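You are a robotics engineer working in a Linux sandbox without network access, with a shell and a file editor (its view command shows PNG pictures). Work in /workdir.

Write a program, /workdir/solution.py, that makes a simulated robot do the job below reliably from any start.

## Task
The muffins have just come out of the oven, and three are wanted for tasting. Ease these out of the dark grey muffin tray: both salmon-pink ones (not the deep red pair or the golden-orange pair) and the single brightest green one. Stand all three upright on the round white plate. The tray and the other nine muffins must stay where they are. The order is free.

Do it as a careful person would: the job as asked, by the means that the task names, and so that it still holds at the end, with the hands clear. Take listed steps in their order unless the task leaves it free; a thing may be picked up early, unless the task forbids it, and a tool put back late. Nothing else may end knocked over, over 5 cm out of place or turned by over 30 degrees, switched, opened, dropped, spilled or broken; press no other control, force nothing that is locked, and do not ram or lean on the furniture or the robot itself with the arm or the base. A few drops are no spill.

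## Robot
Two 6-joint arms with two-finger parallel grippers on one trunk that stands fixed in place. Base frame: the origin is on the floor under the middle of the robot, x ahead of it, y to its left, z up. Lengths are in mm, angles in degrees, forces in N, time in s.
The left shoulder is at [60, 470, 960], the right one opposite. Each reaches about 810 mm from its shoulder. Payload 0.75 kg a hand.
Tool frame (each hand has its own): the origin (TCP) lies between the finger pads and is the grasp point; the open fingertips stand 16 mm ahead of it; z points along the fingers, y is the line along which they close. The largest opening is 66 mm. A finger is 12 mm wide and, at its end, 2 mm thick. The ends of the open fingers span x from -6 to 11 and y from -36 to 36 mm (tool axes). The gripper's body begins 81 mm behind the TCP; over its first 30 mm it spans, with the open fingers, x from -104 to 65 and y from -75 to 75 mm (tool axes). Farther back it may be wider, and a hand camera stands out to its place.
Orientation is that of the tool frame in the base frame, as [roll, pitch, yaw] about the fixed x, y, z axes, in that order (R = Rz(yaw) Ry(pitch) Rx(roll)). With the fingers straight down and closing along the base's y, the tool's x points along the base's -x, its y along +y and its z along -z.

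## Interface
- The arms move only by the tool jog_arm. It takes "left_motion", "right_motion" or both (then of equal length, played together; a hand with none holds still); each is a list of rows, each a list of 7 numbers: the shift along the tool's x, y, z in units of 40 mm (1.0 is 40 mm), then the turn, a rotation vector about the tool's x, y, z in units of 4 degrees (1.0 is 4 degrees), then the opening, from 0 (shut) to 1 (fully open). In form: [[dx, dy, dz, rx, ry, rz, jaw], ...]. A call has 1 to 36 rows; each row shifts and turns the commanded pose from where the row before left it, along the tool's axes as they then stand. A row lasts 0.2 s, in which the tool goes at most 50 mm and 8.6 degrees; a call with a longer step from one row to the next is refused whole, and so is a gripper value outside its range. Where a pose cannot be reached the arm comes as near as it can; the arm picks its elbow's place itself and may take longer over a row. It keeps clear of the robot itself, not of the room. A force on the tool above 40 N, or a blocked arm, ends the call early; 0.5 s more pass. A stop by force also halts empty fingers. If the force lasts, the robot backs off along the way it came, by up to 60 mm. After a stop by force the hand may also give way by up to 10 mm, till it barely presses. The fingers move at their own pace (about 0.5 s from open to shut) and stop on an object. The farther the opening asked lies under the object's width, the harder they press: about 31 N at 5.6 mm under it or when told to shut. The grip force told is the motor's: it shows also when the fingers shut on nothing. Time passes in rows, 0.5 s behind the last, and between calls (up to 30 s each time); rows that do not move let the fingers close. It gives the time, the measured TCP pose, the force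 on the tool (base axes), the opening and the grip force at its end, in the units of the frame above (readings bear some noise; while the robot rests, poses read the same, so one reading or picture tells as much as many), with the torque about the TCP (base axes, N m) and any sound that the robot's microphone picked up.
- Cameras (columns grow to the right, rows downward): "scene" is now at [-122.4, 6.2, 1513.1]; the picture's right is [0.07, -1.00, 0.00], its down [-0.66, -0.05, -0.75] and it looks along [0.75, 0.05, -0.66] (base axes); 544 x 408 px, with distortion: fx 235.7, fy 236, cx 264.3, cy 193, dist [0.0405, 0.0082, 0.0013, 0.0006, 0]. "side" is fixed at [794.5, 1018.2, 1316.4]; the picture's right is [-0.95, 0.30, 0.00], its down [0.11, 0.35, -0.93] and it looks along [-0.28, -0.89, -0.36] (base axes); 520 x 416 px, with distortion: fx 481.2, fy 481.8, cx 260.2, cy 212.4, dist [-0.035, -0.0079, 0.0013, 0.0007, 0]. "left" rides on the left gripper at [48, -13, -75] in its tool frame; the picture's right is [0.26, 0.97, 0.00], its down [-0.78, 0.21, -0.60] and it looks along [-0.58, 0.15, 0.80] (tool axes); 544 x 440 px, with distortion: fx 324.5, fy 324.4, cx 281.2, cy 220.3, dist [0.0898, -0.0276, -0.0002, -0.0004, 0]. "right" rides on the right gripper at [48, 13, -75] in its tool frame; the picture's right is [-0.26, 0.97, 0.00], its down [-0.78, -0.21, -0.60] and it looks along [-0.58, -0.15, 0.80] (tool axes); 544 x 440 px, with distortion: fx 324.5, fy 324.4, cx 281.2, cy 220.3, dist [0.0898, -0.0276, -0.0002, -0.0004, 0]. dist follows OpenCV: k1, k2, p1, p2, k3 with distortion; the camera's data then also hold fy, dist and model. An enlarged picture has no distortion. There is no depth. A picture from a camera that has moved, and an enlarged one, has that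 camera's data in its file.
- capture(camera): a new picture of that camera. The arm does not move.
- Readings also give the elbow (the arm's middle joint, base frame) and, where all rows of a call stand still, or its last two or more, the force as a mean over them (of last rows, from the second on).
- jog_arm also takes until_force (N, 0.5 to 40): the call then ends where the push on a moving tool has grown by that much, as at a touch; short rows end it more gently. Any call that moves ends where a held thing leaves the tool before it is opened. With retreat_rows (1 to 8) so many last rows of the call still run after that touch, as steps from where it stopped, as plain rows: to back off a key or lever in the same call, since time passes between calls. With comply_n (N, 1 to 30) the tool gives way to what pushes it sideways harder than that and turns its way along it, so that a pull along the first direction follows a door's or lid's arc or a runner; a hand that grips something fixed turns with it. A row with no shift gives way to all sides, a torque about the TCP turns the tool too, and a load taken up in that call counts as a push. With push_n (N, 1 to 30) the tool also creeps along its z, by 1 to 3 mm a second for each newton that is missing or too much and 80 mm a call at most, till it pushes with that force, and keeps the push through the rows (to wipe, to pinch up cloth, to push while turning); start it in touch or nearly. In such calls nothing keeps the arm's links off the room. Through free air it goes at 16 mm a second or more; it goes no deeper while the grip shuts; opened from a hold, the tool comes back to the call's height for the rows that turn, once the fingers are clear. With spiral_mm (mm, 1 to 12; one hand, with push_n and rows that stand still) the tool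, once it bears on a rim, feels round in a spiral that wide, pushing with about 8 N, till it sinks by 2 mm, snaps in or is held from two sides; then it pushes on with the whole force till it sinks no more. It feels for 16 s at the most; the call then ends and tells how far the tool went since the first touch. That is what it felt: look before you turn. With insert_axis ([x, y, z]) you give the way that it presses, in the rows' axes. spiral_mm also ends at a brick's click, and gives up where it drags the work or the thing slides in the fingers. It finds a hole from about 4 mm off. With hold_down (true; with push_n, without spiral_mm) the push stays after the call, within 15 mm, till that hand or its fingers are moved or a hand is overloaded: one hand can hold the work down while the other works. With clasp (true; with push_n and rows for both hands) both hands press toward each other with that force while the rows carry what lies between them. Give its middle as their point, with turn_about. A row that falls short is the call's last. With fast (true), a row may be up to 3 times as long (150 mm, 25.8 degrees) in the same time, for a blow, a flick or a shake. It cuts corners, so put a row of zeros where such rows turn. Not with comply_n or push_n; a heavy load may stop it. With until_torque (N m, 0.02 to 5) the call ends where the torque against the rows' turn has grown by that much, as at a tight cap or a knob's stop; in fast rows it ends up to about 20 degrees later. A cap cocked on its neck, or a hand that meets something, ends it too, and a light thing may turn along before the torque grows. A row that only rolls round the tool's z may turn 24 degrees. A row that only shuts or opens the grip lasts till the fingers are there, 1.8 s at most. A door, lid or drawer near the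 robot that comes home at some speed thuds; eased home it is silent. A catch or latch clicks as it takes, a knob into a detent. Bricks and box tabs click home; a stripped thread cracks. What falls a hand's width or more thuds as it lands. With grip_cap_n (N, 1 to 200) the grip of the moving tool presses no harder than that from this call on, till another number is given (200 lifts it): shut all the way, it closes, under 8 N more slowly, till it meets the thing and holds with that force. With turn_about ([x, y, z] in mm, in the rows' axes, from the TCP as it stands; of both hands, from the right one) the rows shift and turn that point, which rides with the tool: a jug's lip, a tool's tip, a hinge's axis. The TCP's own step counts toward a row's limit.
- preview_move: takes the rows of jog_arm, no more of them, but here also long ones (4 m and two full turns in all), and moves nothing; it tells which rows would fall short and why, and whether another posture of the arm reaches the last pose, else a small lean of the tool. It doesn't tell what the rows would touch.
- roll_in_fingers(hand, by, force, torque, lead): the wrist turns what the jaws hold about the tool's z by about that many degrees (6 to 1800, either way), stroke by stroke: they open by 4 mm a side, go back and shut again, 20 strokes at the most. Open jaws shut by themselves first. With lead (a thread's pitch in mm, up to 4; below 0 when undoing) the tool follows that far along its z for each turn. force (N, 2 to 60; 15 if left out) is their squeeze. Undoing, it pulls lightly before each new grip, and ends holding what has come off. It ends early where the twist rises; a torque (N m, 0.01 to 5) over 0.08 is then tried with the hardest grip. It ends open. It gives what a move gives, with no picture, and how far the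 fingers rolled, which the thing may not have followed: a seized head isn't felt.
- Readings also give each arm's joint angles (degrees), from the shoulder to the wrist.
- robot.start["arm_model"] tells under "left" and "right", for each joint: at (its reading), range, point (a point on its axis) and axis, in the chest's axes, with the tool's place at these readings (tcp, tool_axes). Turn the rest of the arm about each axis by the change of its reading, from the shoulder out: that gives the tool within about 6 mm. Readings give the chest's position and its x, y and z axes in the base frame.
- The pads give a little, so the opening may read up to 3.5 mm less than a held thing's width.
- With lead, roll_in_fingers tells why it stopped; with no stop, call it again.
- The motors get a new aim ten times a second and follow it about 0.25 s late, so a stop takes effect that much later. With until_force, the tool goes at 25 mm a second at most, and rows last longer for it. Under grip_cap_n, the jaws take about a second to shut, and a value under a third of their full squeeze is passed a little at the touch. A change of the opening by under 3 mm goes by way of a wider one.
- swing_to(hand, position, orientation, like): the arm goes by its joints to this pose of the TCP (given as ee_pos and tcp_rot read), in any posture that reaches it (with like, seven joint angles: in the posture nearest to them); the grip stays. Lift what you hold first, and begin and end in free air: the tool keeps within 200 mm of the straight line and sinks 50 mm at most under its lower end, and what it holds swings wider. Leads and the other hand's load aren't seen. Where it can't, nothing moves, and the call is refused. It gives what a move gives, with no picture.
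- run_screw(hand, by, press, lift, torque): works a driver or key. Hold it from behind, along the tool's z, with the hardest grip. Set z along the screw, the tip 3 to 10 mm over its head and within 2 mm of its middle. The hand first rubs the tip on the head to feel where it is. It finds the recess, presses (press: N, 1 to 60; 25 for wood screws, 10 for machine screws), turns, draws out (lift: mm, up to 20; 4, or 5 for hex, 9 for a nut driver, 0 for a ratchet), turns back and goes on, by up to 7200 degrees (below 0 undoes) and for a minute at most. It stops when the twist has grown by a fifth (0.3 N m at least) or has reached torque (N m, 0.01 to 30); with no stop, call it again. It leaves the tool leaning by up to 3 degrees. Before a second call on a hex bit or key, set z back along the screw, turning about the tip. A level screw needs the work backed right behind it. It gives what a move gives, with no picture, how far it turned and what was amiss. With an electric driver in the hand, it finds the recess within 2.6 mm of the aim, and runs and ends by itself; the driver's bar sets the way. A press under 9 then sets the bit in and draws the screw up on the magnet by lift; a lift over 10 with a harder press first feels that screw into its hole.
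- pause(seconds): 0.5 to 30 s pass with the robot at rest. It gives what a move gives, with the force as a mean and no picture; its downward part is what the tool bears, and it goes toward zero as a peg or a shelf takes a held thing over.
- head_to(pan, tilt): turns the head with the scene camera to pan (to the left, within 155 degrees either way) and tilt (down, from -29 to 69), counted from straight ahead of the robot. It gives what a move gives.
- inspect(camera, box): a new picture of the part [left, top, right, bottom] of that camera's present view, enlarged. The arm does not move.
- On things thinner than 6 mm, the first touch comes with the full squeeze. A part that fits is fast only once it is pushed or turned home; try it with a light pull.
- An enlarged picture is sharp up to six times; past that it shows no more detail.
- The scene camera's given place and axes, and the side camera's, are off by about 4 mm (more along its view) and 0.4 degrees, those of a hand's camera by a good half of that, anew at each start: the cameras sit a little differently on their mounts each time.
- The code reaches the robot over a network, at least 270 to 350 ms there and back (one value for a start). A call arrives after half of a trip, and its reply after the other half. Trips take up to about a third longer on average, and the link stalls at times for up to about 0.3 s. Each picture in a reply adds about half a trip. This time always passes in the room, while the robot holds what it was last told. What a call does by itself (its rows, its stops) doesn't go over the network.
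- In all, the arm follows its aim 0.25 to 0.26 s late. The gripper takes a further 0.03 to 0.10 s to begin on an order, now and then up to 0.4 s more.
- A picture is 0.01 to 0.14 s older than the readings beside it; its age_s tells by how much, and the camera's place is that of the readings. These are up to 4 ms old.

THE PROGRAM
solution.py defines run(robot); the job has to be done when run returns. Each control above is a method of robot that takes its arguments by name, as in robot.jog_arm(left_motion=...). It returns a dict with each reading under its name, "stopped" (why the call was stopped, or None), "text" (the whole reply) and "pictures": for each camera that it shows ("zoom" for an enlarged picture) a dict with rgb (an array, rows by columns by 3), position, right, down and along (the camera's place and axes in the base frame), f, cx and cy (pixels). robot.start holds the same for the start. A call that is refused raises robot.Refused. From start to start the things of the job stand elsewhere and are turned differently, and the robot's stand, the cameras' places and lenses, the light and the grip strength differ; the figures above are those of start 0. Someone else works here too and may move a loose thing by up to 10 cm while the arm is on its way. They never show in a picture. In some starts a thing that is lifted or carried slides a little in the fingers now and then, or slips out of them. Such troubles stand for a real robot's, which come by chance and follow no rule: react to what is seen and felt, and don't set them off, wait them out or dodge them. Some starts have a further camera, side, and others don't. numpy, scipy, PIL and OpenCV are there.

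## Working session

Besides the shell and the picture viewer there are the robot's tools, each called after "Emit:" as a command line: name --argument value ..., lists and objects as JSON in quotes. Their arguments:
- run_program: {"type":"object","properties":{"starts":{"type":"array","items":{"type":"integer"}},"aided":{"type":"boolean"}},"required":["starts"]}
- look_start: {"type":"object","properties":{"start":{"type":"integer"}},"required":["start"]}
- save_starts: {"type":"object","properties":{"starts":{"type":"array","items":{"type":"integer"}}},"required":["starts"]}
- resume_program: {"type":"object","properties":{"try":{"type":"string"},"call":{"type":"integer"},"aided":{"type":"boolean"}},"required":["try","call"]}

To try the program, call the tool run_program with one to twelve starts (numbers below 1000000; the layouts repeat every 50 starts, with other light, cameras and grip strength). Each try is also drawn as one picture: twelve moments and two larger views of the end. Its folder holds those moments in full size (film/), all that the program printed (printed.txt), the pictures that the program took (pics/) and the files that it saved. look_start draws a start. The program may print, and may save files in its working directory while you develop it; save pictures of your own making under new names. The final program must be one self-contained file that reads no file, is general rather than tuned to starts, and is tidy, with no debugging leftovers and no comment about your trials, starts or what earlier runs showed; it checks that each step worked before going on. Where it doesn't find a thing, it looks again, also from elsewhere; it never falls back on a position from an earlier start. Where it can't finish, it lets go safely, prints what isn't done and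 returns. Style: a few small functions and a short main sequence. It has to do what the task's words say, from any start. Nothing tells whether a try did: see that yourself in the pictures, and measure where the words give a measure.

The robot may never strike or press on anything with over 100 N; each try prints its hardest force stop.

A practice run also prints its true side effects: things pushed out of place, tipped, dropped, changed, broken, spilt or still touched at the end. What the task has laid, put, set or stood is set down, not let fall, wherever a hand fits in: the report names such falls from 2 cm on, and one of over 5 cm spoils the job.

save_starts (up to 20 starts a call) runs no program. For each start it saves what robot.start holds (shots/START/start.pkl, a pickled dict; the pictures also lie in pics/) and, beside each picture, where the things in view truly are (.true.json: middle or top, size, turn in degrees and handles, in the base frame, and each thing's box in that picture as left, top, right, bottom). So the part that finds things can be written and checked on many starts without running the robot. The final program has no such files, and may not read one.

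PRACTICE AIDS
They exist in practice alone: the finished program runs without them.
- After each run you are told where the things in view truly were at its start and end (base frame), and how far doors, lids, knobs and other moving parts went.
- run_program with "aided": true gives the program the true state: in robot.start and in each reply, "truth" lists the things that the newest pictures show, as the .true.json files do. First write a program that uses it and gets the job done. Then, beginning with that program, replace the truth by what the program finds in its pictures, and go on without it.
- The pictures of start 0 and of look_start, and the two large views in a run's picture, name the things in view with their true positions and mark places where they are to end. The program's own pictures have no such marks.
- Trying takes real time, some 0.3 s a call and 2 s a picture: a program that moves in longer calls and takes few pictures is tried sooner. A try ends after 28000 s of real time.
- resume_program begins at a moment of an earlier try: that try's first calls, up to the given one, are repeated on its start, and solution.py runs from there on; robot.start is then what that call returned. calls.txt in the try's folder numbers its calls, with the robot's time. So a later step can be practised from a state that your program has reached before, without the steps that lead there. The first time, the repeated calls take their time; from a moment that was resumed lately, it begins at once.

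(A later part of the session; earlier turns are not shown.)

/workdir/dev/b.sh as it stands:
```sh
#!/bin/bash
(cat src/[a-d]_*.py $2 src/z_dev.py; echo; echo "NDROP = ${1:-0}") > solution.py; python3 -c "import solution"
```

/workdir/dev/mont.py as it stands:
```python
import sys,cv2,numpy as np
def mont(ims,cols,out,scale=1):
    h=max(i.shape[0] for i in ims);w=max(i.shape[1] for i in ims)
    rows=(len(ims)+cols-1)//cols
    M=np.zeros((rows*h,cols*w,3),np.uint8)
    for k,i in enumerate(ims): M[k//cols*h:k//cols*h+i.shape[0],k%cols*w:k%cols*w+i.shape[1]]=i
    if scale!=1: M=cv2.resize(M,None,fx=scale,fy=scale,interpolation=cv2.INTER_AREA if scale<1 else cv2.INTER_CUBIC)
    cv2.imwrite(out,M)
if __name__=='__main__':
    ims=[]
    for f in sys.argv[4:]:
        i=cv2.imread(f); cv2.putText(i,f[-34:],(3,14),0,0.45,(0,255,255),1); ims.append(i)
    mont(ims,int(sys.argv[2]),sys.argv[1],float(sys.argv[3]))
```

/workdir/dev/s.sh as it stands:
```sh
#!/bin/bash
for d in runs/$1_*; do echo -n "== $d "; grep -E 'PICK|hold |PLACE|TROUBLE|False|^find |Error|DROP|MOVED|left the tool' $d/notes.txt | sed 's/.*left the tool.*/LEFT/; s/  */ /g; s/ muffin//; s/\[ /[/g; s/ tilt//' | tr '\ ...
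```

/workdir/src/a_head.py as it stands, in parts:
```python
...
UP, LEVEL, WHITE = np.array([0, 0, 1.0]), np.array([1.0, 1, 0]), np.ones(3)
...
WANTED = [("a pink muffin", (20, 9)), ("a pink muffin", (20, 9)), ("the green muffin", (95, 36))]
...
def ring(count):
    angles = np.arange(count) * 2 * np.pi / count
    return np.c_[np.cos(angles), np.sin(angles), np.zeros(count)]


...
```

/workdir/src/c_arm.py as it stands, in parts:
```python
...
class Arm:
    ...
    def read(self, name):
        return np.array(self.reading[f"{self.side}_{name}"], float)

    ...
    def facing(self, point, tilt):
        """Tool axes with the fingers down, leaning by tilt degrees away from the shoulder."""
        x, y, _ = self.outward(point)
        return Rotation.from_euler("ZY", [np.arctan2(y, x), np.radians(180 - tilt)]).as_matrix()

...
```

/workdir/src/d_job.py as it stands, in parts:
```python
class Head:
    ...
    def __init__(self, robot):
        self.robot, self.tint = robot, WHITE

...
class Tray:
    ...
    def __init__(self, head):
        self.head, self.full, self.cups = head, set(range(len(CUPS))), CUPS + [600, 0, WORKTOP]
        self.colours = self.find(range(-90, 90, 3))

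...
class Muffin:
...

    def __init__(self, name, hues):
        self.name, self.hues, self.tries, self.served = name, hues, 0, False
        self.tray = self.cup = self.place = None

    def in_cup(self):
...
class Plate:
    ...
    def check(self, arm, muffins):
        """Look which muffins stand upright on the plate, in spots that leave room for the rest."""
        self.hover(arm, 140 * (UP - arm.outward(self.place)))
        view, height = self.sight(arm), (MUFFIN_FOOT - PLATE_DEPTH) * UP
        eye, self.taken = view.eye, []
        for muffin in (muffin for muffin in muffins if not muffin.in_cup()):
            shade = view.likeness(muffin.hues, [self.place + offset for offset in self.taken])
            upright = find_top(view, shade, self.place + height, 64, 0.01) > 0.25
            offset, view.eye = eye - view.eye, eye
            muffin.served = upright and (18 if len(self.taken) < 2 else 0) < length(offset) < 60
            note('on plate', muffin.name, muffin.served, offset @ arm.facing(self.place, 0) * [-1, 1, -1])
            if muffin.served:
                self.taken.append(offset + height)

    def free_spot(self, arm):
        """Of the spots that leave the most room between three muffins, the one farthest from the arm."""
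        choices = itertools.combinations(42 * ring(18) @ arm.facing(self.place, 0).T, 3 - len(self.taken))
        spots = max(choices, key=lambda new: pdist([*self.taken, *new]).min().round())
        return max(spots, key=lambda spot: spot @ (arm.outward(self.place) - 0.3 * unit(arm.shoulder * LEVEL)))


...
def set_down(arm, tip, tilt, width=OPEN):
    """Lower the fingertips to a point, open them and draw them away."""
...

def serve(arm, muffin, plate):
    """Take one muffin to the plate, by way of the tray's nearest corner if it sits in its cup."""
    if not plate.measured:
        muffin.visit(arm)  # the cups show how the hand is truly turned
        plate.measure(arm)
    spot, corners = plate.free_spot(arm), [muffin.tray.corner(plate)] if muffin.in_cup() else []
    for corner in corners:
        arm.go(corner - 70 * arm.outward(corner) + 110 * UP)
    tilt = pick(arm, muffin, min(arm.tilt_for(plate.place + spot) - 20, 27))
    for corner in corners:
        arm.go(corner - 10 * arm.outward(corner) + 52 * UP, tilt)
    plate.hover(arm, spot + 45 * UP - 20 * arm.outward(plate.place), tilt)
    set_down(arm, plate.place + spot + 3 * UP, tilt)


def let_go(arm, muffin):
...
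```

View /workdir/dev/m1.png

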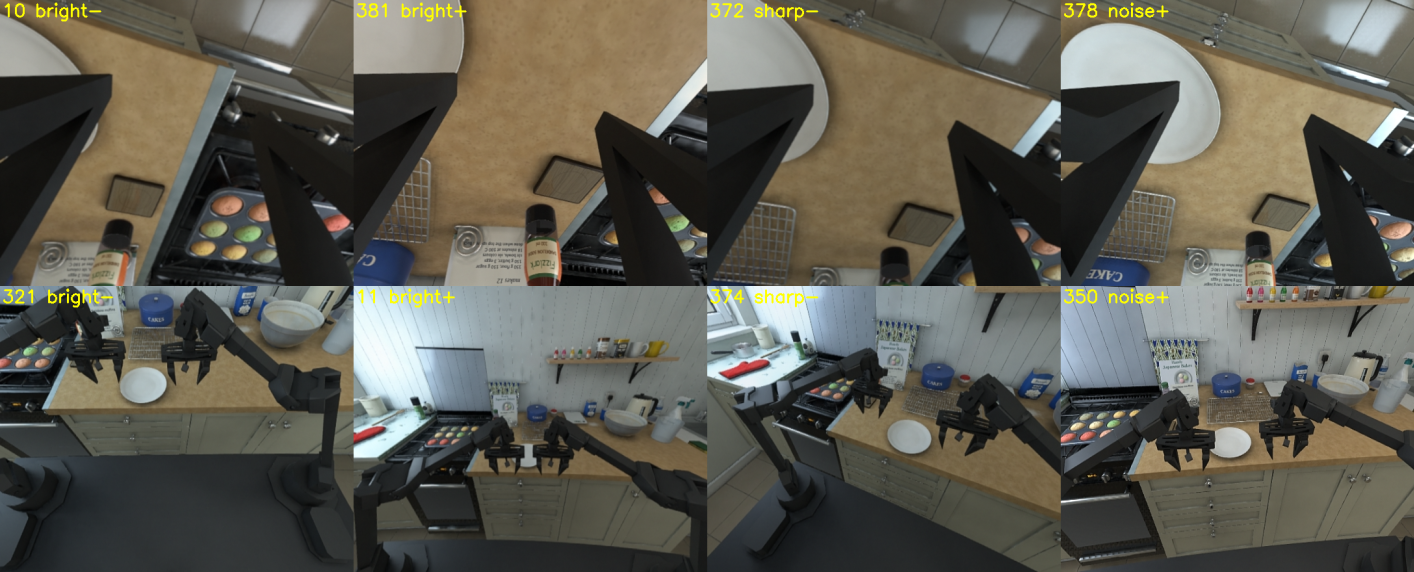

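Emit:
run_program --starts '[285,261,370,381,372,369,374,313]'

```text
start 285: the program ran to its end; ended at 222 s after 124 calls; force stops 0; side effects: none; picture: runs/031_start285/film.png
truly, at the start (base frame, mm): pink muffin middle [630.0, 605.0, 930.0]; plate top [479.0, 126.0, 946.0], turned -116.0 degrees; pink muffin middle [628.0, 687.0, 932.0]; bright green muffin middle [711.0, 690.0, 932.0]; side plate middle [479.0, 126.0, 950.0], turned -116.0 degrees
truly, at the end (base frame, mm): pink muffin middle [469.0, 87.0, 963.0]; plate top [479.0, 126.0, 946.0], turned -116.0 degrees; pink muffin middle [519.0, 137.0, 964.0]; bright green muffin middle [436.0, 150.0, 965.0]; cooker back right knob middle [477.0, 665.0, 825.0], turned to 0.0 degrees (shut 0.0, open 160.0)
truly, parts that move: cooker front right knob turns from 0 (shut) to 160 (open) degrees: 0 at the start, 0 to 0 on the way, 0 at the end; cooker back right knob turns from 0 (shut) to 160 (open) degrees: 0 at the start, 0 to 0 on the way, 0 at the end; top drawer slides from 0 (shut) to 615 (open) mm: 0 at the start, 0 to 0 on the way, 0 at the end; second drawer slides from 0 (shut) to 615 (open) mm: 0 at the start, 0 to 0 on the way, 0 at the end

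start 261: the program ran to its end; ended at 229 s after 125 calls; force stops 0; side effects: none; picture: runs/031_start261/film.png
truly, at the start (base frame, mm): pink muffin middle [680.0, 455.0, 930.0]; plate top [538.0, 8.0, 946.0], turned -25.0 degrees; pink muffin middle [678.0, 537.0, 932.0]; bright green muffin middle [761.0, 540.0, 932.0]; side plate middle [538.0, 8.0, 950.0], turned -25.0 degrees
truly, at the end (base frame, mm): pink muffin middle [529.0, -33.0, 963.0]; plate top [538.0, 8.0, 946.0], turned -25.0 degrees; pink muffin middle [578.0, 19.0, 964.0]; bright green muffin middle [505.0, 42.0, 965.0]
truly, parts that move: cooker front right knob turns from 0 (shut) to 160 (open) degrees: 0 at the start, 0 to 0 on the way, 0 at the end; cooker back right knob turns from 0 (shut) to 160 (open) degrees: 0 at the start, 0 to 0 on the way, 0 at the end; cooker oven dial turns from 0 (shut) to 260 (open) degrees: 0 at the start, 0 to 0 on the way, 0 at the end; top drawer slides from 0 (shut) to 615 (open) mm: 0 at the start, 0 to 0 on the way, 0 at the end; second drawer slides from 0 (shut) to 615 (open) mm: 0 at the start, 0 to 0 on the way, 0 at the end

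start 370: the program ran to its end; ended at 219 s after 120 calls; force stops 0; side effects: none; picture: runs/031_start370/film.png
truly, at the start (base frame, mm): pink muffin middle [580.0, 355.0, 930.0]; plate top [441.0, -79.0, 946.0], turned 22.0 degrees; pink muffin middle [578.0, 437.0, 932.0]; bright green muffin middle [661.0, 440.0, 932.0]; side plate middle [441.0, -79.0, 950.0], turned 22.0 degrees; wooden coaster middle [594.0, 166.0, 944.0], turned -94.0 degrees; cooling rack middle [720.0, -250.0, 949.0], turned -90.0 degrees; cooker front right knob middle [427.0, 325.0, 825.0], turned to 0.0 degrees (shut 0.0, open 160.0); lid middle [698.0, 151.0, 1118.0], turned -70.0 degrees; soda bottle middle [698.0, 151.0, 1031.0], turned -70.0 degrees
truly, at the end (base frame, mm): pink muffin middle [426.0, -120.0, 963.0]; plate top [441.0, -79.0, 946.0], turned 22.0 degrees; pink muffin middle [484.0, -76.0, 964.0]; bright green muffin middle [414.0, -44.0, 964.0]; cooker back left knob middle [427.0, 685.0, 825.0], turned to 0.0 degrees (shut 0.0, open 160.0); cooker front left knob middle [427.0, 775.0, 825.0], turned to 0.0 degrees (shut 0.0, open 160.0); cooker oven dial middle [427.0, 550.0, 825.0], turned to 0.0 degrees (shut 0.0, open 260.0)
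truly, parts that move: cooker front right knob turns from 0 (shut) to 160 (open) degrees: 0 at the start, 0 to 0 on the way, 0 at the end; cooker back right knob turns from 0 (shut) to 160 (open) degrees: 0 at the start, 0 to 0 on the way, 0 at the end; cooker oven dial turns from 0 (shut) to 260 (open) degrees: 0 at the start, 0 to 0 on the way, 0 at the end; cooker back left knob turns from 0 (shut) to 160 (open) degrees: 0 at the start, 0 to 0 on the way, 0 at the end; cooker front left knob turns from 0 (shut) to 160 (open) degrees: 0 at the start, 0 to 0 on the way, 0 at the end; top drawer slides from 0 (shut) to 615 (open) mm: 0 at the start, 0 to 0 on the way, 0 at the end; second drawer slides from 0 (shut) to 615 (open) mm: 0 at the start, 0 to 0 on the way, 0 at the end

start 381: the program ran to its end; ended at 230 s after 124 calls; force stops 0; side effects: none; picture: runs/031_start381/film.png
truly, at the start (base frame, mm): pink muffin middle [480.0, 355.0, 930.0]; plate top [318.0, -120.0, 946.0], turned 89.0 degrees; pink muffin middle [478.0, 437.0, 932.0]; bright green muffin middle [561.0, 440.0, 932.0]; side plate middle [318.0, -120.0, 950.0], turned 89.0 degrees; wooden coaster middle [494.0, 166.0, 944.0], turned -94.0 degrees; lid middle [598.0, 151.0, 1118.0], turned -70.0 degrees; cooling rack middle [620.0, -250.0, 949.0], turned -90.0 degrees; soda bottle middle [598.0, 151.0, 1031.0], turned -70.0 degrees; top drawer middle [530.0, -52.0, 803.0], slid to 0.0 (shut 0.0, open 615.0); cooker front right knob middle [327.0, 325.0, 825.0], turned to 0.0 degrees (shut 0.0, open 160.0); recipe sheet middle [715.0, 82.0, 998.0], its own corners [[666.0, 149.0, 940.0], [690.0, 3.0, 941.0], [765.0, 16.0, 1055.0], [745.0, 162.0, 1053.0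]], 60% lying open
truly, at the end (base frame, mm): pink muffin middle [290.0, -156.0, 963.0]; plate top [318.0, -120.0, 946.0], turned 89.0 degrees; pink muffin middle [360.0, -130.0, 964.0]; bright green muffin middle [301.0, -80.0, 964.0]; cooker back left knob middle [327.0, 685.0, 825.0], turned to 0.0 degrees (shut 0.0, open 160.0); cooker front left knob middle [327.0, 775.0, 825.0], turned to 0.0 degrees (shut 0.0, open 160.0); red muffin middle [471.0, 605.0, 931.0]; cooker oven dial middle [327.0, 550.0, 825.0], turned to 0.0 degrees (shut 0.0, open 260.0); small burner cap middle [493.0, 693.0, 901.0], turned -90.0 degrees; red muffin middle [475.0, 521.0, 932.0]; yellow muffin middle [555.0, 607.0, 932.0]
truly, parts that move: top drawer slides from 0 (shut) to 615 (open) mm: 0 at the start, 0 to 0 on the way, 0 at the end; cooker front right knob turns from 0 (shut) to 160 (open) degrees: 0 at the start, 0 to 0 on the way, 0 at the end; cooker back right knob turns from 0 (shut) to 160 (open) degrees: 0 at the start, 0 to 0 on the way, 0 at the end; cooker oven dial turns from 0 (shut) to 260 (open) degrees: 0 at the start, 0 to 0 on the way, 0 at the end; cooker back left knob turns from 0 (shut) to 160 (open) degrees: 0 at the start, 0 to 0 on the way, 0 at the end; cooker front left knob turns from 0 (shut) to 160 (open) degrees: 0 at the start, 0 to 0 on the way, 0 at the end; second drawer slides from 0 (shut) to 615 (open) mm: 0 at the start, 0 to 0 on the way, 0 at the end

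start 372: the program ran to its end; ended at 215 s after 119 calls; force stops 0; side effects: none; picture: runs/031_start372/film.png
truly, at the start (base frame, mm): pink muffin middle [580.0, 605.0, 930.0]; plate top [411.0, 123.0, 946.0], turned 174.0 degrees; pink muffin middle [578.0, 687.0, 932.0]; bright green muffin middle [661.0, 690.0, 932.0]; side plate middle [411.0, 123.0, 950.0], turned 174.0 degrees; wooden coaster middle [594.0, 416.0, 944.0], turned -94.0 degrees; lid middle [698.0, 401.0, 1118.0], turned -70.0 degrees; soda bottle middle [698.0, 401.0, 1031.0], turned -70.0 degrees; top drawer middle [630.0, 198.0, 803.0], slid to 0.0 (shut 0.0, open 615.0)
truly, at the end (base frame, mm): pink muffin middle [403.0, 80.0, 963.0]; plate top [411.0, 123.0, 946.0], turned 174.0 degrees; pink muffin middle [451.0, 134.0, 964.0]; bright green muffin middle [378.0, 155.0, 965.0]; cooker back right knob middle [427.0, 665.0, 825.0], turned to 0.0 degrees (shut 0.0, open 160.0); cooker oven dial middle [428.0, 800.0, 825.0], turned to 0.0 degrees (shut 0.0, open 260.0)
truly, parts that move: top drawer slides from 0 (shut) to 615 (open) mm: 0 at the start, 0 to 0 on the way, 0 at the end; cooker back right knob turns from 0 (shut) to 160 (open) degrees: 0 at the start, 0 to 0 on the way, 0 at the end; cooker oven dial turns from 0 (shut) to 260 (open) degrees: 0 at the start, 0 to 0 on the way, 0 at the end; second drawer slides from 0 (shut) to 615 (open) mm: 0 at the start, 0 to 0 on the way, 0 at the end

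start 369: the program ran to its end; ended at 226 s after 123 calls; force stops 0; side effects: none; picture: runs/031_start369/film.png
truly, at the start (base frame, mm): pink muffin middle [530.0, 405.0, 930.0]; plate top [391.0, -68.0, 946.0], turned -158.0 degrees; pink muffin middle [528.0, 487.0, 932.0]; bright green muffin middle [611.0, 490.0, 932.0]; side plate middle [391.0, -68.0, 950.0], turned -158.0 degrees; wooden coaster middle [544.0, 216.0, 944.0], turned -94.0 degrees; lid middle [648.0, 201.0, 1118.0], turned -70.0 degrees; cooling rack middle [670.0, -200.0, 949.0], turned -90.0 degrees; soda bottle middle [648.0, 201.0, 1031.0], turned -70.0 degrees; top drawer middle [580.0, -2.0, 803.0], slid to 0.0 (shut 0.0, open 615.0); cooker front right knob middle [377.0, 375.0, 825.0], turned to 0.0 degrees (shut 0.0, open 160.0)
truly, at the end (base frame, mm): pink muffin middle [370.0, -105.0, 963.0]; plate top [391.0, -68.0, 946.0], turned -158.0 degrees; pink muffin middle [435.0, -68.0, 964.0]; bright green muffin middle [371.0, -33.0, 965.0]; cooker back left knob middle [377.0, 735.0, 825.0], turned to 0.0 degrees (shut 0.0, open 160.0); cooker oven dial middle [377.0, 600.0, 825.0], turned to 0.0 degrees (shut 0.0, open 260.0); cooker front left knob middle [377.0, 825.0, 825.0], turned to 0.0 degrees (shut 0.0, open 160.0); red muffin middle [521.0, 655.0, 931.0]; red muffin middle [525.0, 571.0, 932.0]
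truly, parts that move: top drawer slides from 0 (shut) to 615 (open) mm: 0 at the start, 0 to 0 on the way, 0 at the end; cooker front right knob turns from 0 (shut) to 160 (open) degrees: 0 at the start, 0 to 0 on the way, 0 at the end; cooker back right knob turns from 0 (shut) to 160 (open) degrees: 0 at the start, 0 to 0 on the way, 0 at the end; cooker oven dial turns from 0 (shut) to 260 (open) degrees: 0 at the start, 0 to 0 on the way, 0 at the end; cooker front left knob turns from 0 (shut) to 160 (open) degrees: 0 at the start, 0 to 0 on the way, 0 at the end; cooker back left knob turns from 0 (shut) to 160 (open) degrees: 0 at the start, 0 to 0 on the way, 0 at the end; second drawer slides from 0 (shut) to 615 (open) mm: 0 at the start, 0 to 0 on the way, 0 at the end

start 374: the program ran to its end; ended at 220 s after 120 calls; force stops 0; side effects: none; picture: runs/031_start374/film.png
truly, at the start (base frame, mm): pink muffin middle [580.0, 605.0, 930.0]; plate top [424.0, 112.0, 946.0], turned 45.0 degrees; pink muffin middle [578.0, 687.0, 932.0]; bright green muffin middle [661.0, 690.0, 932.0]; side plate middle [424.0, 112.0, 950.0], turned 45.0 degrees; wooden coaster middle [594.0, 416.0, 944.0], turned -94.0 degrees; lid middle [698.0, 401.0, 1118.0], turned -70.0 degrees; soda bottle middle [698.0, 401.0, 1031.0], turned -70.0 degrees; top drawer middle [630.0, 198.0, 803.0], slid to 0.0 (shut 0.0, open 615.0); cooker front right knob middle [427.0, 575.0, 825.0], turned to 0.0 degrees (shut 0.0, open 160.0)
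truly, at the end (base frame, mm): pink muffin middle [413.0, 71.0, 963.0]; plate top [424.0, 112.0, 946.0], turned 45.0 degrees; pink muffin middle [464.0, 122.0, 964.0]; bright green muffin middle [390.0, 144.0, 965.0]; cooker back right knob middle [427.0, 665.0, 825.0], turned to 0.0 degrees (shut 0.0, open 160.0); cooker oven dial middle [427.0, 800.0, 825.0], turned to 0.0 degrees (shut 0.0, open 260.0); cooker front right knob middle [427.0, 575.0, 825.0], turned to 0.0 degrees (shut 0.0, open 160.0)
truly, parts that move: top drawer slides from 0 (shut) to 615 (open) mm: 0 at the start, 0 to 0 on the way, 0 at the end; cooker front right knob turns from 0 (shut) to 160 (open) degrees: 0 at the start, 0 to 0 on the way, 0 at the end; cooker back right knob turns from 0 (shut) to 160 (open) degrees: 0 at the start, 0 to 0 on the way, 0 at the end; cooker oven dial turns from 0 (shut) to 260 (open) degrees: 0 at the start, 0 to 0 on the way, 0 at the end; second drawer slides from 0 (shut) to 615 (open) mm: 0 at the start, 0 to 0 on the way, 0 at the end

start 313: the program ran to its end; ended at 241 s after 131 calls; force stops 0; side effects: none; picture: runs/031_start313/film.png
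truly, at the start (base frame, mm): pink muffin middle [480.0, 355.0, 930.0]; plate top [345.0, -180.0, 946.0], turned 70.0 degrees; pink muffin middle [478.0, 437.0, 932.0]; bright green muffin middle [561.0, 440.0, 932.0]; red muffin middle [475.0, 521.0, 932.0]; red muffin middle [471.0, 605.0, 931.0]; large burner cap middle [490.0, 407.0, 901.0], turned -90.0 degrees; muffin tin middle [559.0, 482.0, 925.0], turned -88.0 degrees; large burner crown middle [490.0, 407.0, 892.0], turned -90.0 degrees; yellow muffin middle [558.0, 524.0, 932.0]; side plate middle [345.0, -180.0, 950.0], turned 70.0 degrees; pale green muffin middle [564.0, 357.0, 932.0]; yellow muffin middle [555.0, 607.0, 932.0]; pan support middle [605.0, 414.0, 895.0], turned -90.0 degrees; cooker back right knob middle [327.0, 415.0, 825.0], turned to 0.0 degrees (shut 0.0, open 160.0); cooker oven dial middle [328.0, 550.0, 825.0], turned to 0.0 degrees (shut 0.0, open 260.0)
truly, at the end (base frame, mm): pink muffin middle [320.0, -214.0, 963.0]; plate top [345.0, -180.0, 946.0], turned 70.0 degrees; pink muffin middle [388.0, -184.0, 964.0]; bright green muffin middle [330.0, -138.0, 964.0]; cooker back left knob middle [327.0, 685.0, 825.0], turned to 0.0 degrees (shut 0.0, open 160.0); cooker front left knob middle [327.0, 775.0, 825.0], turned to 0.0 degrees (shut 0.0, open 160.0); red muffin middle [471.0, 604.0, 931.0]; cooker oven dial middle [328.0, 550.0, 825.0], turned to 0.0 degrees (shut 0.0, open 260.0); small burner cap middle [493.0, 693.0, 901.0], turned -90.0 degrees; red muffin middle [475.0, 520.0, 932.0]
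truly, parts that move: cooker back right knob turns from 0 (shut) to 160 (open) degrees: 0 at the start, 0 to 0 on the way, 0 at the end; cooker oven dial turns from 0 (shut) to 260 (open) degrees: 0 at the start, 0 to 0 on the way, 0 at the end; cooker front right knob turns from 0 (shut) to 160 (open) degrees: 0 at the start, 0 to 0 on the way, 0 at the end; cooker back left knob turns from 0 (shut) to 160 (open) degrees: 0 at the start, 0 to 0 on the way, 0 at the end; cooker front left knob turns from 0 (shut) to 160 (open) degrees: 0 at the start, 0 to 0 on the way, 0 at the end; top drawer slides from 0 (shut) to 615 (open) mm: 0 at the start, 0 to 0 on the way, 0 at the end; second drawer slides from 0 (shut) to 615 (open) mm: 0 at the start, 0 to 0 on the way, 0 at the end
```

```bash
cd /workdir && bash dev/s.sh 031 | cut -c1-220; grep -h 'top good' runs/031_*/notes.txt | sed 's/[][]/ /g' | awk '{print $3/$4, $6, $7}' | python3 -c "
import sys,numpy as np; a=np.loadtxt(sys.stdin); print('min share, filled, shade10', a.min(0))"; grep -h tints runs/031_*/notes.txt | cut -d't' -f3- | sed 's/  */ /g'
python3 - <<'EOF'
def sub(path, *pairs):
    s=open(path).read()
    for a,b in pairs:
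        assert s.count(a)==1,(path,a,s.count(a))
        s=s.replace(a,b)
    open(path,'w').write(s)
sub('src/d_job.py',
 ("self.tray = self.cup = self.place = None","self.tray = self.cup = self.place = self.spot = None"),
 ('''                self.taken.append(offset + height)
''','''                muffin.spot = offset + height
                self.taken.append(muffin.spot)
'''),
 ('''    def free_spot(self, arm):
        """Of the spots that leave the most room between three muffins, the one farthest from the arm."""
        choices = itertools.combinations(42 * ring(18) @ arm.facing(self.place, 0).T, 3 - len(self.taken))
        spots = max(choices, key=lambda new: pdist([*self.taken, *new]).min().round())
''','''    def free_spot(self, arm, others):
        """Of the spots that leave the most room between three muffins, the one farthest from the arm."""
        used = [other.spot for other in others if other.spot is not None]
        choices = itertools.combinations(42 * ring(18) @ arm.facing(self.place, 0).T, len(WANTED) - len(used))
        spots = max(choices, key=lambda new: sorted(pdist([*used, *new]).round()))
'''),
 ("def serve(arm, muffin, plate):","def serve(arm, muffin, plate, others):"),
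 ("plate.free_spot(arm), [","plate.free_spot(arm, others), ["),
 ("    set_down(arm, plate.place + spot + 3 * UP, tilt)\n","    set_down(arm, plate.place + spot + 3 * UP, tilt)\n    muffin.spot = spot\n"),
 ("    serve(arm, muffin, plate)\n","    serve(arm, muffin, plate, [other for other in muffins if other is not muffin])\n"),
 ('''    def __init__(self, name, hues):
        self.name, self.hues, self.tries, self.served = name, hues, 0, False
        self.tray = self.cup = self.place = self.spot = None''','''    def __init__(self, name, hues):
        self.name, self.hues, self.tries, self.served = name, hues, 0, False
        self.tray = self.cup = self.place = None
        self.spot = None  # where on the plate it was last put or seen, from the plate's middle'''),
)
EOF
bash dev/b.sh 1
```

```text
== runs/031_start261 PICK 0 22; hold [3.8 0.4 -11.4];PLACE 39;PICK 1 23; hold [4.8 -0.4 -9.0];PLACE 40;PICK 5 44; hold [11.9 -0.1 -5.3];PLACE 44;31 1.0;21 1.0;26 1.0;
== runs/031_start285 PICK 0 13; hold [3.0 -0.0 -10.0];PLACE 13;PICK 1 19; hold [1.9 0.4 -12.2];PLACE 19;PICK 5 38; hold [9.8 1.0 -5.8];PLACE 38;32 1.0;19 1.0;29 1.0;
== runs/031_start313 PICK 0 27; hold [6.1 0.6 -9.3];PLACE 49;PICK 1 27; hold [6.3 0.6 -9.7];PLACE 49;PICK 5 14; hold [-0.2 -0.9 -8.8];PLACE 33;25 1.0;27 1.0;23 1.0;
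== runs/031_start369 PICK 0 10; hold [1.3 1.9 -12.2];PLACE 30;PICK 1 10; hold [0.8 -0.5 -11.4];PLACE 31;PICK 5 10; hold [1.5 -0.7 -12.9];PLACE 15;29 1.0;25 1.0;29 1.0;
== runs/031_start370 PICK 0 20; hold [3.3 0.0 -9.2];PLACE 40;PICK 1 20; hold [3.4 -0.2 -10.0];PLACE 41;PICK 5 20; hold [3.5 1.1 -10.2];PLACE 24;32 1.0;23 1.0;26 1.0;
== runs/031_start372 PICK 0 10; hold [0.4 1.0 -11.6];PLACE 10;PICK 1 10; hold [2.4 -0.8 -11.4];PLACE 10;PICK 5 25; hold [7.8 -0.7 -9.2];PLACE 25;33 1.0;25 1.0;28 1.0;
== runs/031_start374 PICK 0 10; hold [1.6 -0.7 -13.6];PLACE 10;PICK 1 10; hold [1.6 -0.4 -12.0];PLACE 10;PICK 5 27; hold [7.0 0.2 -7.8];PLACE 27;32 1.0;24 1.0;30 1.0;
== runs/031_start381 PICK 0 13; hold [0.4 0.8 -11.0];PLACE 32;PICK 1 12; hold [2.1 0.6 -11.2];PLACE 33;PICK 5 10; hold [0.5 0.4 -13.1];PLACE 18;33 1.0;26 1.0;25 1.0;
min share, filled, shade10 [  0.357143   1.       144.7     ]
ints [ 215.2 189.7 169.5] [ 170.9 170.3 161.7]
ints [ 143.9 171.9 191.2] [ 156.4 160.5 157.1]
ints [ 159.9 159.5 151.9] [ 140.4 154.9 155.8]
ints [ 214.7 213.2 207.1] [ 149.1 160.2 167.6]
ints [ 185.3 192.3 193.1] [ 171.0 174.5 172.3]
ints [ 152.5 156.4 152.6] [ 169.0 164.3 155.0]
ints [ 169.9 170.4 164.6] [ 144.6 152.7 152.1]
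ints [ 164.0 160.2 151.0] [ 156.7 164.3 168.3]
```

Emit:
run_program --starts '[325,332,358,303]' --aided true

```text
start 325: the program ran to its end; ended at 437 s after 238 calls; force stops 0; side effects: none; picture: runs/032_start325/film.png
truly, at the start (base frame, mm): pink muffin middle [580.0, 555.0, 930.0]; plate top [417.0, 124.0, 946.0], turned 63.0 degrees; pink muffin middle [578.0, 637.0, 932.0]; bright green muffin middle [661.0, 640.0, 932.0]; side plate middle [417.0, 124.0, 950.0], turned 63.0 degrees; wooden coaster middle [594.0, 366.0, 944.0], turned -94.0 degrees; lid middle [698.0, 351.0, 1118.0], turned -70.0 degrees; soda bottle middle [698.0, 351.0, 1031.0], turned -70.0 degrees
truly, at the end (base frame, mm): pink muffin middle [548.0, 477.0, 930.0]; plate top [417.0, 124.0, 946.0], turned 63.0 degrees; pink muffin middle [408.0, 85.0, 964.0]; bright green muffin middle [424.0, 169.0, 964.0]; cooker oven dial middle [427.0, 750.0, 825.0], turned to 0.0 degrees (shut 0.0, open 260.0); cooker back right knob middle [427.0, 615.0, 825.0], turned to 0.0 degrees (shut 0.0, open 160.0); red muffin middle [575.0, 722.0, 932.0]; cooker front right knob middle [427.0, 525.0, 825.0], turned to 0.0 degrees (shut 0.0, open 160.0)
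truly, parts that move: cooker front right knob turns from 0 (shut) to 160 (open) degrees: 0 at the start, 0 to 0 on the way, 0 at the end; cooker back right knob turns from 0 (shut) to 160 (open) degrees: 0 at the start, 0 to 0 on the way, 0 at the end; cooker oven dial turns from 0 (shut) to 260 (open) degrees: 0 at the start, 0 to 0 on the way, 0 at the end; top drawer slides from 0 (shut) to 615 (open) mm: 0 at the start, 0 to 0 on the way, 0 at the end; second drawer slides from 0 (shut) to 615 (open) mm: 0 at the start, 0 to 0 on the way, 0 at the end
Trouble with a pink muffin: it slipped out of the fingers.
Trouble with a pink muffin: the hand camera does not find its top.
Trouble with a pink muffin: the hand camera does not find its top.
Trouble with a pink muffin: the hand camera does not find its top.
Trouble with a pink muffin: the hand camera does not find its top.
Trouble with a pink muffin: the hand camera does not find its top.
Trouble with a pink muffin: the hand camera does not find its top.
Not done: a pink muffin does not stand upright on the plate.

start 332: the program ran to its end; ended at 277 s after 153 calls; force stops 0; side effects: none; picture: runs/032_start332/film.png
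truly, at the start (base frame, mm): pink muffin middle [480.0, 455.0, 930.0]; plate top [367.0, 81.0, 946.0], turned -93.0 degrees; pink muffin middle [478.0, 537.0, 932.0]; bright green muffin middle [561.0, 540.0, 932.0]; side plate middle [367.0, 81.0, 950.0], turned -93.0 degrees; wooden coaster middle [494.0, 266.0, 944.0], turned -94.0 degrees; lid middle [598.0, 251.0, 1118.0], turned -70.0 degrees; soda bottle middle [598.0, 251.0, 1031.0], turned -70.0 degrees; cooker front right knob middle [327.0, 425.0, 825.0], turned to 0.0 degrees (shut 0.0, open 160.0); pale green muffin middle [564.0, 457.0, 932.0]; large burner cap middle [490.0, 507.0, 901.0], turned -90.0 degrees; cooker back right knob middle [327.0, 515.0, 825.0], turned to 0.0 degrees (shut 0.0, open 160.0); large burner crown middle [490.0, 507.0, 892.0], turned -90.0 degrees
truly, at the end (base frame, mm): pink muffin middle [354.0, 42.0, 963.0]; plate top [367.0, 81.0, 946.0], turned -93.0 degrees; pink muffin middle [409.0, 85.0, 964.0]; bright green muffin middle [340.0, 117.0, 965.0]; red muffin middle [472.0, 705.0, 931.0]; cooker oven dial middle [327.0, 650.0, 825.0], turned to 0.0 degrees (shut 0.0, open 260.0); red muffin middle [475.0, 621.0, 932.0]; cooker back left knob middle [327.0, 785.0, 825.0], turned to 0.0 degrees (shut 0.0, open 160.0); cooker back right knob middle [327.0, 515.0, 825.0], turned to 0.0 degrees (shut 0.0, open 160.0); cooker front left knob middle [327.0, 875.0, 825.0], turned to 0.0 degrees (shut 0.0, open 160.0); yellow muffin middle [555.0, 707.0, 932.0]; large burner cap middle [490.0, 507.0, 901.0], turned -90.0 degrees; yellow muffin middle [558.0, 624.0, 932.0]; large burner crown middle [490.0, 507.0, 892.0], turned -90.0 degrees; muffin tin middle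 [559.0, 582.0, 925.0], turned -88.0 degrees
truly, parts that move: cooker front right knob turns from 0 (shut) to 160 (open) degrees: 0 at the start, 0 to 0 on the way, 0 at the end; cooker back right knob turns from 0 (shut) to 160 (open) degrees: 0 at the start, 0 to 0 on the way, 0 at the end; cooker oven dial turns from 0 (shut) to 260 (open) degrees: 0 at the start, 0 to 0 on the way, 0 at the end; cooker back left knob turns from 0 (shut) to 160 (open) degrees: 0 at the start, 0 to 0 on the way, 0 at the end; cooker front left knob turns from 0 (shut) to 160 (open) degrees: 0 at the start, 0 to 0 on the way, 0 at the end; top drawer slides from 0 (shut) to 615 (open) mm: 0 at the start, 0 to 0 on the way, 0 at the end; second drawer slides from 0 (shut) to 615 (open) mm: 0 at the start, 0 to 0 on the way, 0 at the end
Trouble with a pink muffin: it slipped out of the fingers.

start 358: the program ran to its end; ended at 450 s after 233 calls; force stops 0; side effects: none; picture: runs/032_start358/film.png
truly, at the start (base frame, mm): pink muffin middle [580.0, 555.0, 930.0]; plate top [440.0, 91.0, 946.0], turned -151.0 degrees; pink muffin middle [578.0, 637.0, 932.0]; bright green muffin middle [661.0, 640.0, 932.0]; side plate middle [440.0, 91.0, 950.0], turned -151.0 degrees; wooden coaster middle [594.0, 366.0, 944.0], turned -94.0 degrees; lid middle [698.0, 351.0, 1118.0], turned -70.0 degrees; soda bottle middle [698.0, 351.0, 1031.0], turned -70.0 degrees; top drawer middle [630.0, 148.0, 803.0], slid to 0.0 (shut 0.0, open 615.0)
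truly, at the end (base frame, mm): pink muffin middle [528.0, 509.0, 929.0]; plate top [440.0, 91.0, 946.0], turned -151.0 degrees; pink muffin middle [428.0, 49.0, 964.0]; bright green muffin middle [444.0, 132.0, 964.0]; cooker oven dial middle [428.0, 750.0, 825.0], turned to 0.0 degrees (shut 0.0, open 260.0); cooker back right knob middle [427.0, 615.0, 825.0], turned to 0.0 degrees (shut 0.0, open 160.0)
truly, parts that move: top drawer slides from 0 (shut) to 615 (open) mm: 0 at the start, 0 to 0 on the way, 0 at the end; cooker back right knob turns from 0 (shut) to 160 (open) degrees: 0 at the start, 0 to 0 on the way, 0 at the end; cooker oven dial turns from 0 (shut) to 260 (open) degrees: 0 at the start, 0 to 0 on the way, 0 at the end; second drawer slides from 0 (shut) to 615 (open) mm: 0 at the start, 0 to 0 on the way, 0 at the end; cooker front right knob turns from 0 (shut) to 160 (open) degrees: 0 at the start, 0 to 0 on the way, 0 at the end
Trouble with a pink muffin: it slipped out of the fingers.
Trouble with a pink muffin: the hand camera does not find its top.
Trouble with a pink muffin: the hand camera does not find its top.
Trouble with a pink muffin: the hand camera does not find its top.
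Trouble with a pink muffin: the hand camera does not find its top.
Trouble with a pink muffin: the hand camera does not find its top.
Trouble with a pink muffin: the hand camera does not find its top.
Not done: a pink muffin does not stand upright on the plate.

start 303: the program ran to its end; ended at 287 s after 155 calls; force stops 0; side effects: none; picture: runs/032_start303/film.png
truly, at the start (base frame, mm): pink muffin middle [580.0, 555.0, 930.0]; plate top [414.0, 27.0, 946.0], turned -69.0 degrees; pink muffin middle [578.0, 637.0, 932.0]; bright green muffin middle [661.0, 640.0, 932.0]; side plate middle [414.0, 27.0, 950.0], turned -69.0 degrees
truly, at the end (base frame, mm): pink muffin middle [406.0, -16.0, 963.0]; plate top [414.0, 27.0, 946.0], turned -69.0 degrees; pink muffin middle [459.0, 36.0, 964.0]; bright green muffin middle [388.0, 61.0, 964.0]; cooker oven dial middle [427.0, 750.0, 825.0], turned to 0.0 degrees (shut 0.0, open 260.0); cooker back right knob middle [427.0, 615.0, 825.0], turned to 0.0 degrees (shut 0.0, open 160.0)
truly, parts that move: cooker back right knob turns from 0 (shut) to 160 (open) degrees: 0 at the start, 0 to 0 on the way, 0 at the end; cooker oven dial turns from 0 (shut) to 260 (open) degrees: 0 at the start, 0 to 0 on the way, 0 at the end; top drawer slides from 0 (shut) to 615 (open) mm: 0 at the start, 0 to 0 on the way, 0 at the end; second drawer slides from 0 (shut) to 615 (open) mm: 0 at the start, 0 to 0 on the way, 0 at the end
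Trouble with a pink muffin: it slipped out of the fingers.
```

```bash
cd /workdir && for r in 032_start325 032_start358; do grep -E -B2 'TROUBLE the hand' runs/$r/notes.txt | grep -v '^--' | head -9; grep '^find' runs/$r/notes.txt | head -3; done; a=$(grep -B2 'TROUBLE the hand' runs/032_start325/notes.txt | grep -o '\[[0-9]*\]' | tr -d '[]' | head -3 | paste -sd,); b=$(grep -B2 'TROUBLE the hand' runs/032_start358/notes.txt | grep -o '\[[0-9]*\]' | tr -d '[]' | head -3| paste -sd,); python3 dev/show.py 3 0.8 032_start325:$a 032_start358:$b
```

```text
  [22] capture left 
top good 16 42 filled 0.33 [  0.0  67.0]
TROUBLE the hand camera does not find its top
  [29] capture left 
top good 17 42 filled 0.42 [  0.0  68.7]
TROUBLE the hand camera does not find its top
  [36] capture left 
top good 12 42 filled 0.38 [  0.0  68.6]
TROUBLE the hand camera does not find its top
find 0.46 [ 530.4  461.9  959.9] 0.056
find 0.46 [ 522.5  461.9  959.9] 0.055
find 0.45 [ 526.5  461.9  959.9] 0.055
  [22] capture left 
top good 23 42 filled 0.25 [ 67.9  86.9]
TROUBLE the hand camera does not find its top
  [29] capture left 
top good 24 42 filled 0.17 [ 71.5  86.1]
TROUBLE the hand camera does not find its top
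  [36] capture left 
top good 24 42 filled 0.29 [ 70.2  89.6]
TROUBLE the hand camera does not find its top
find 0.44 [ 501.3  492.0  953.3] 0.04
find 0.41 [ 501.2  492.0  953.3] 0.04
find 0.36 [ 497.3  488.1  953.3] 0.044
```

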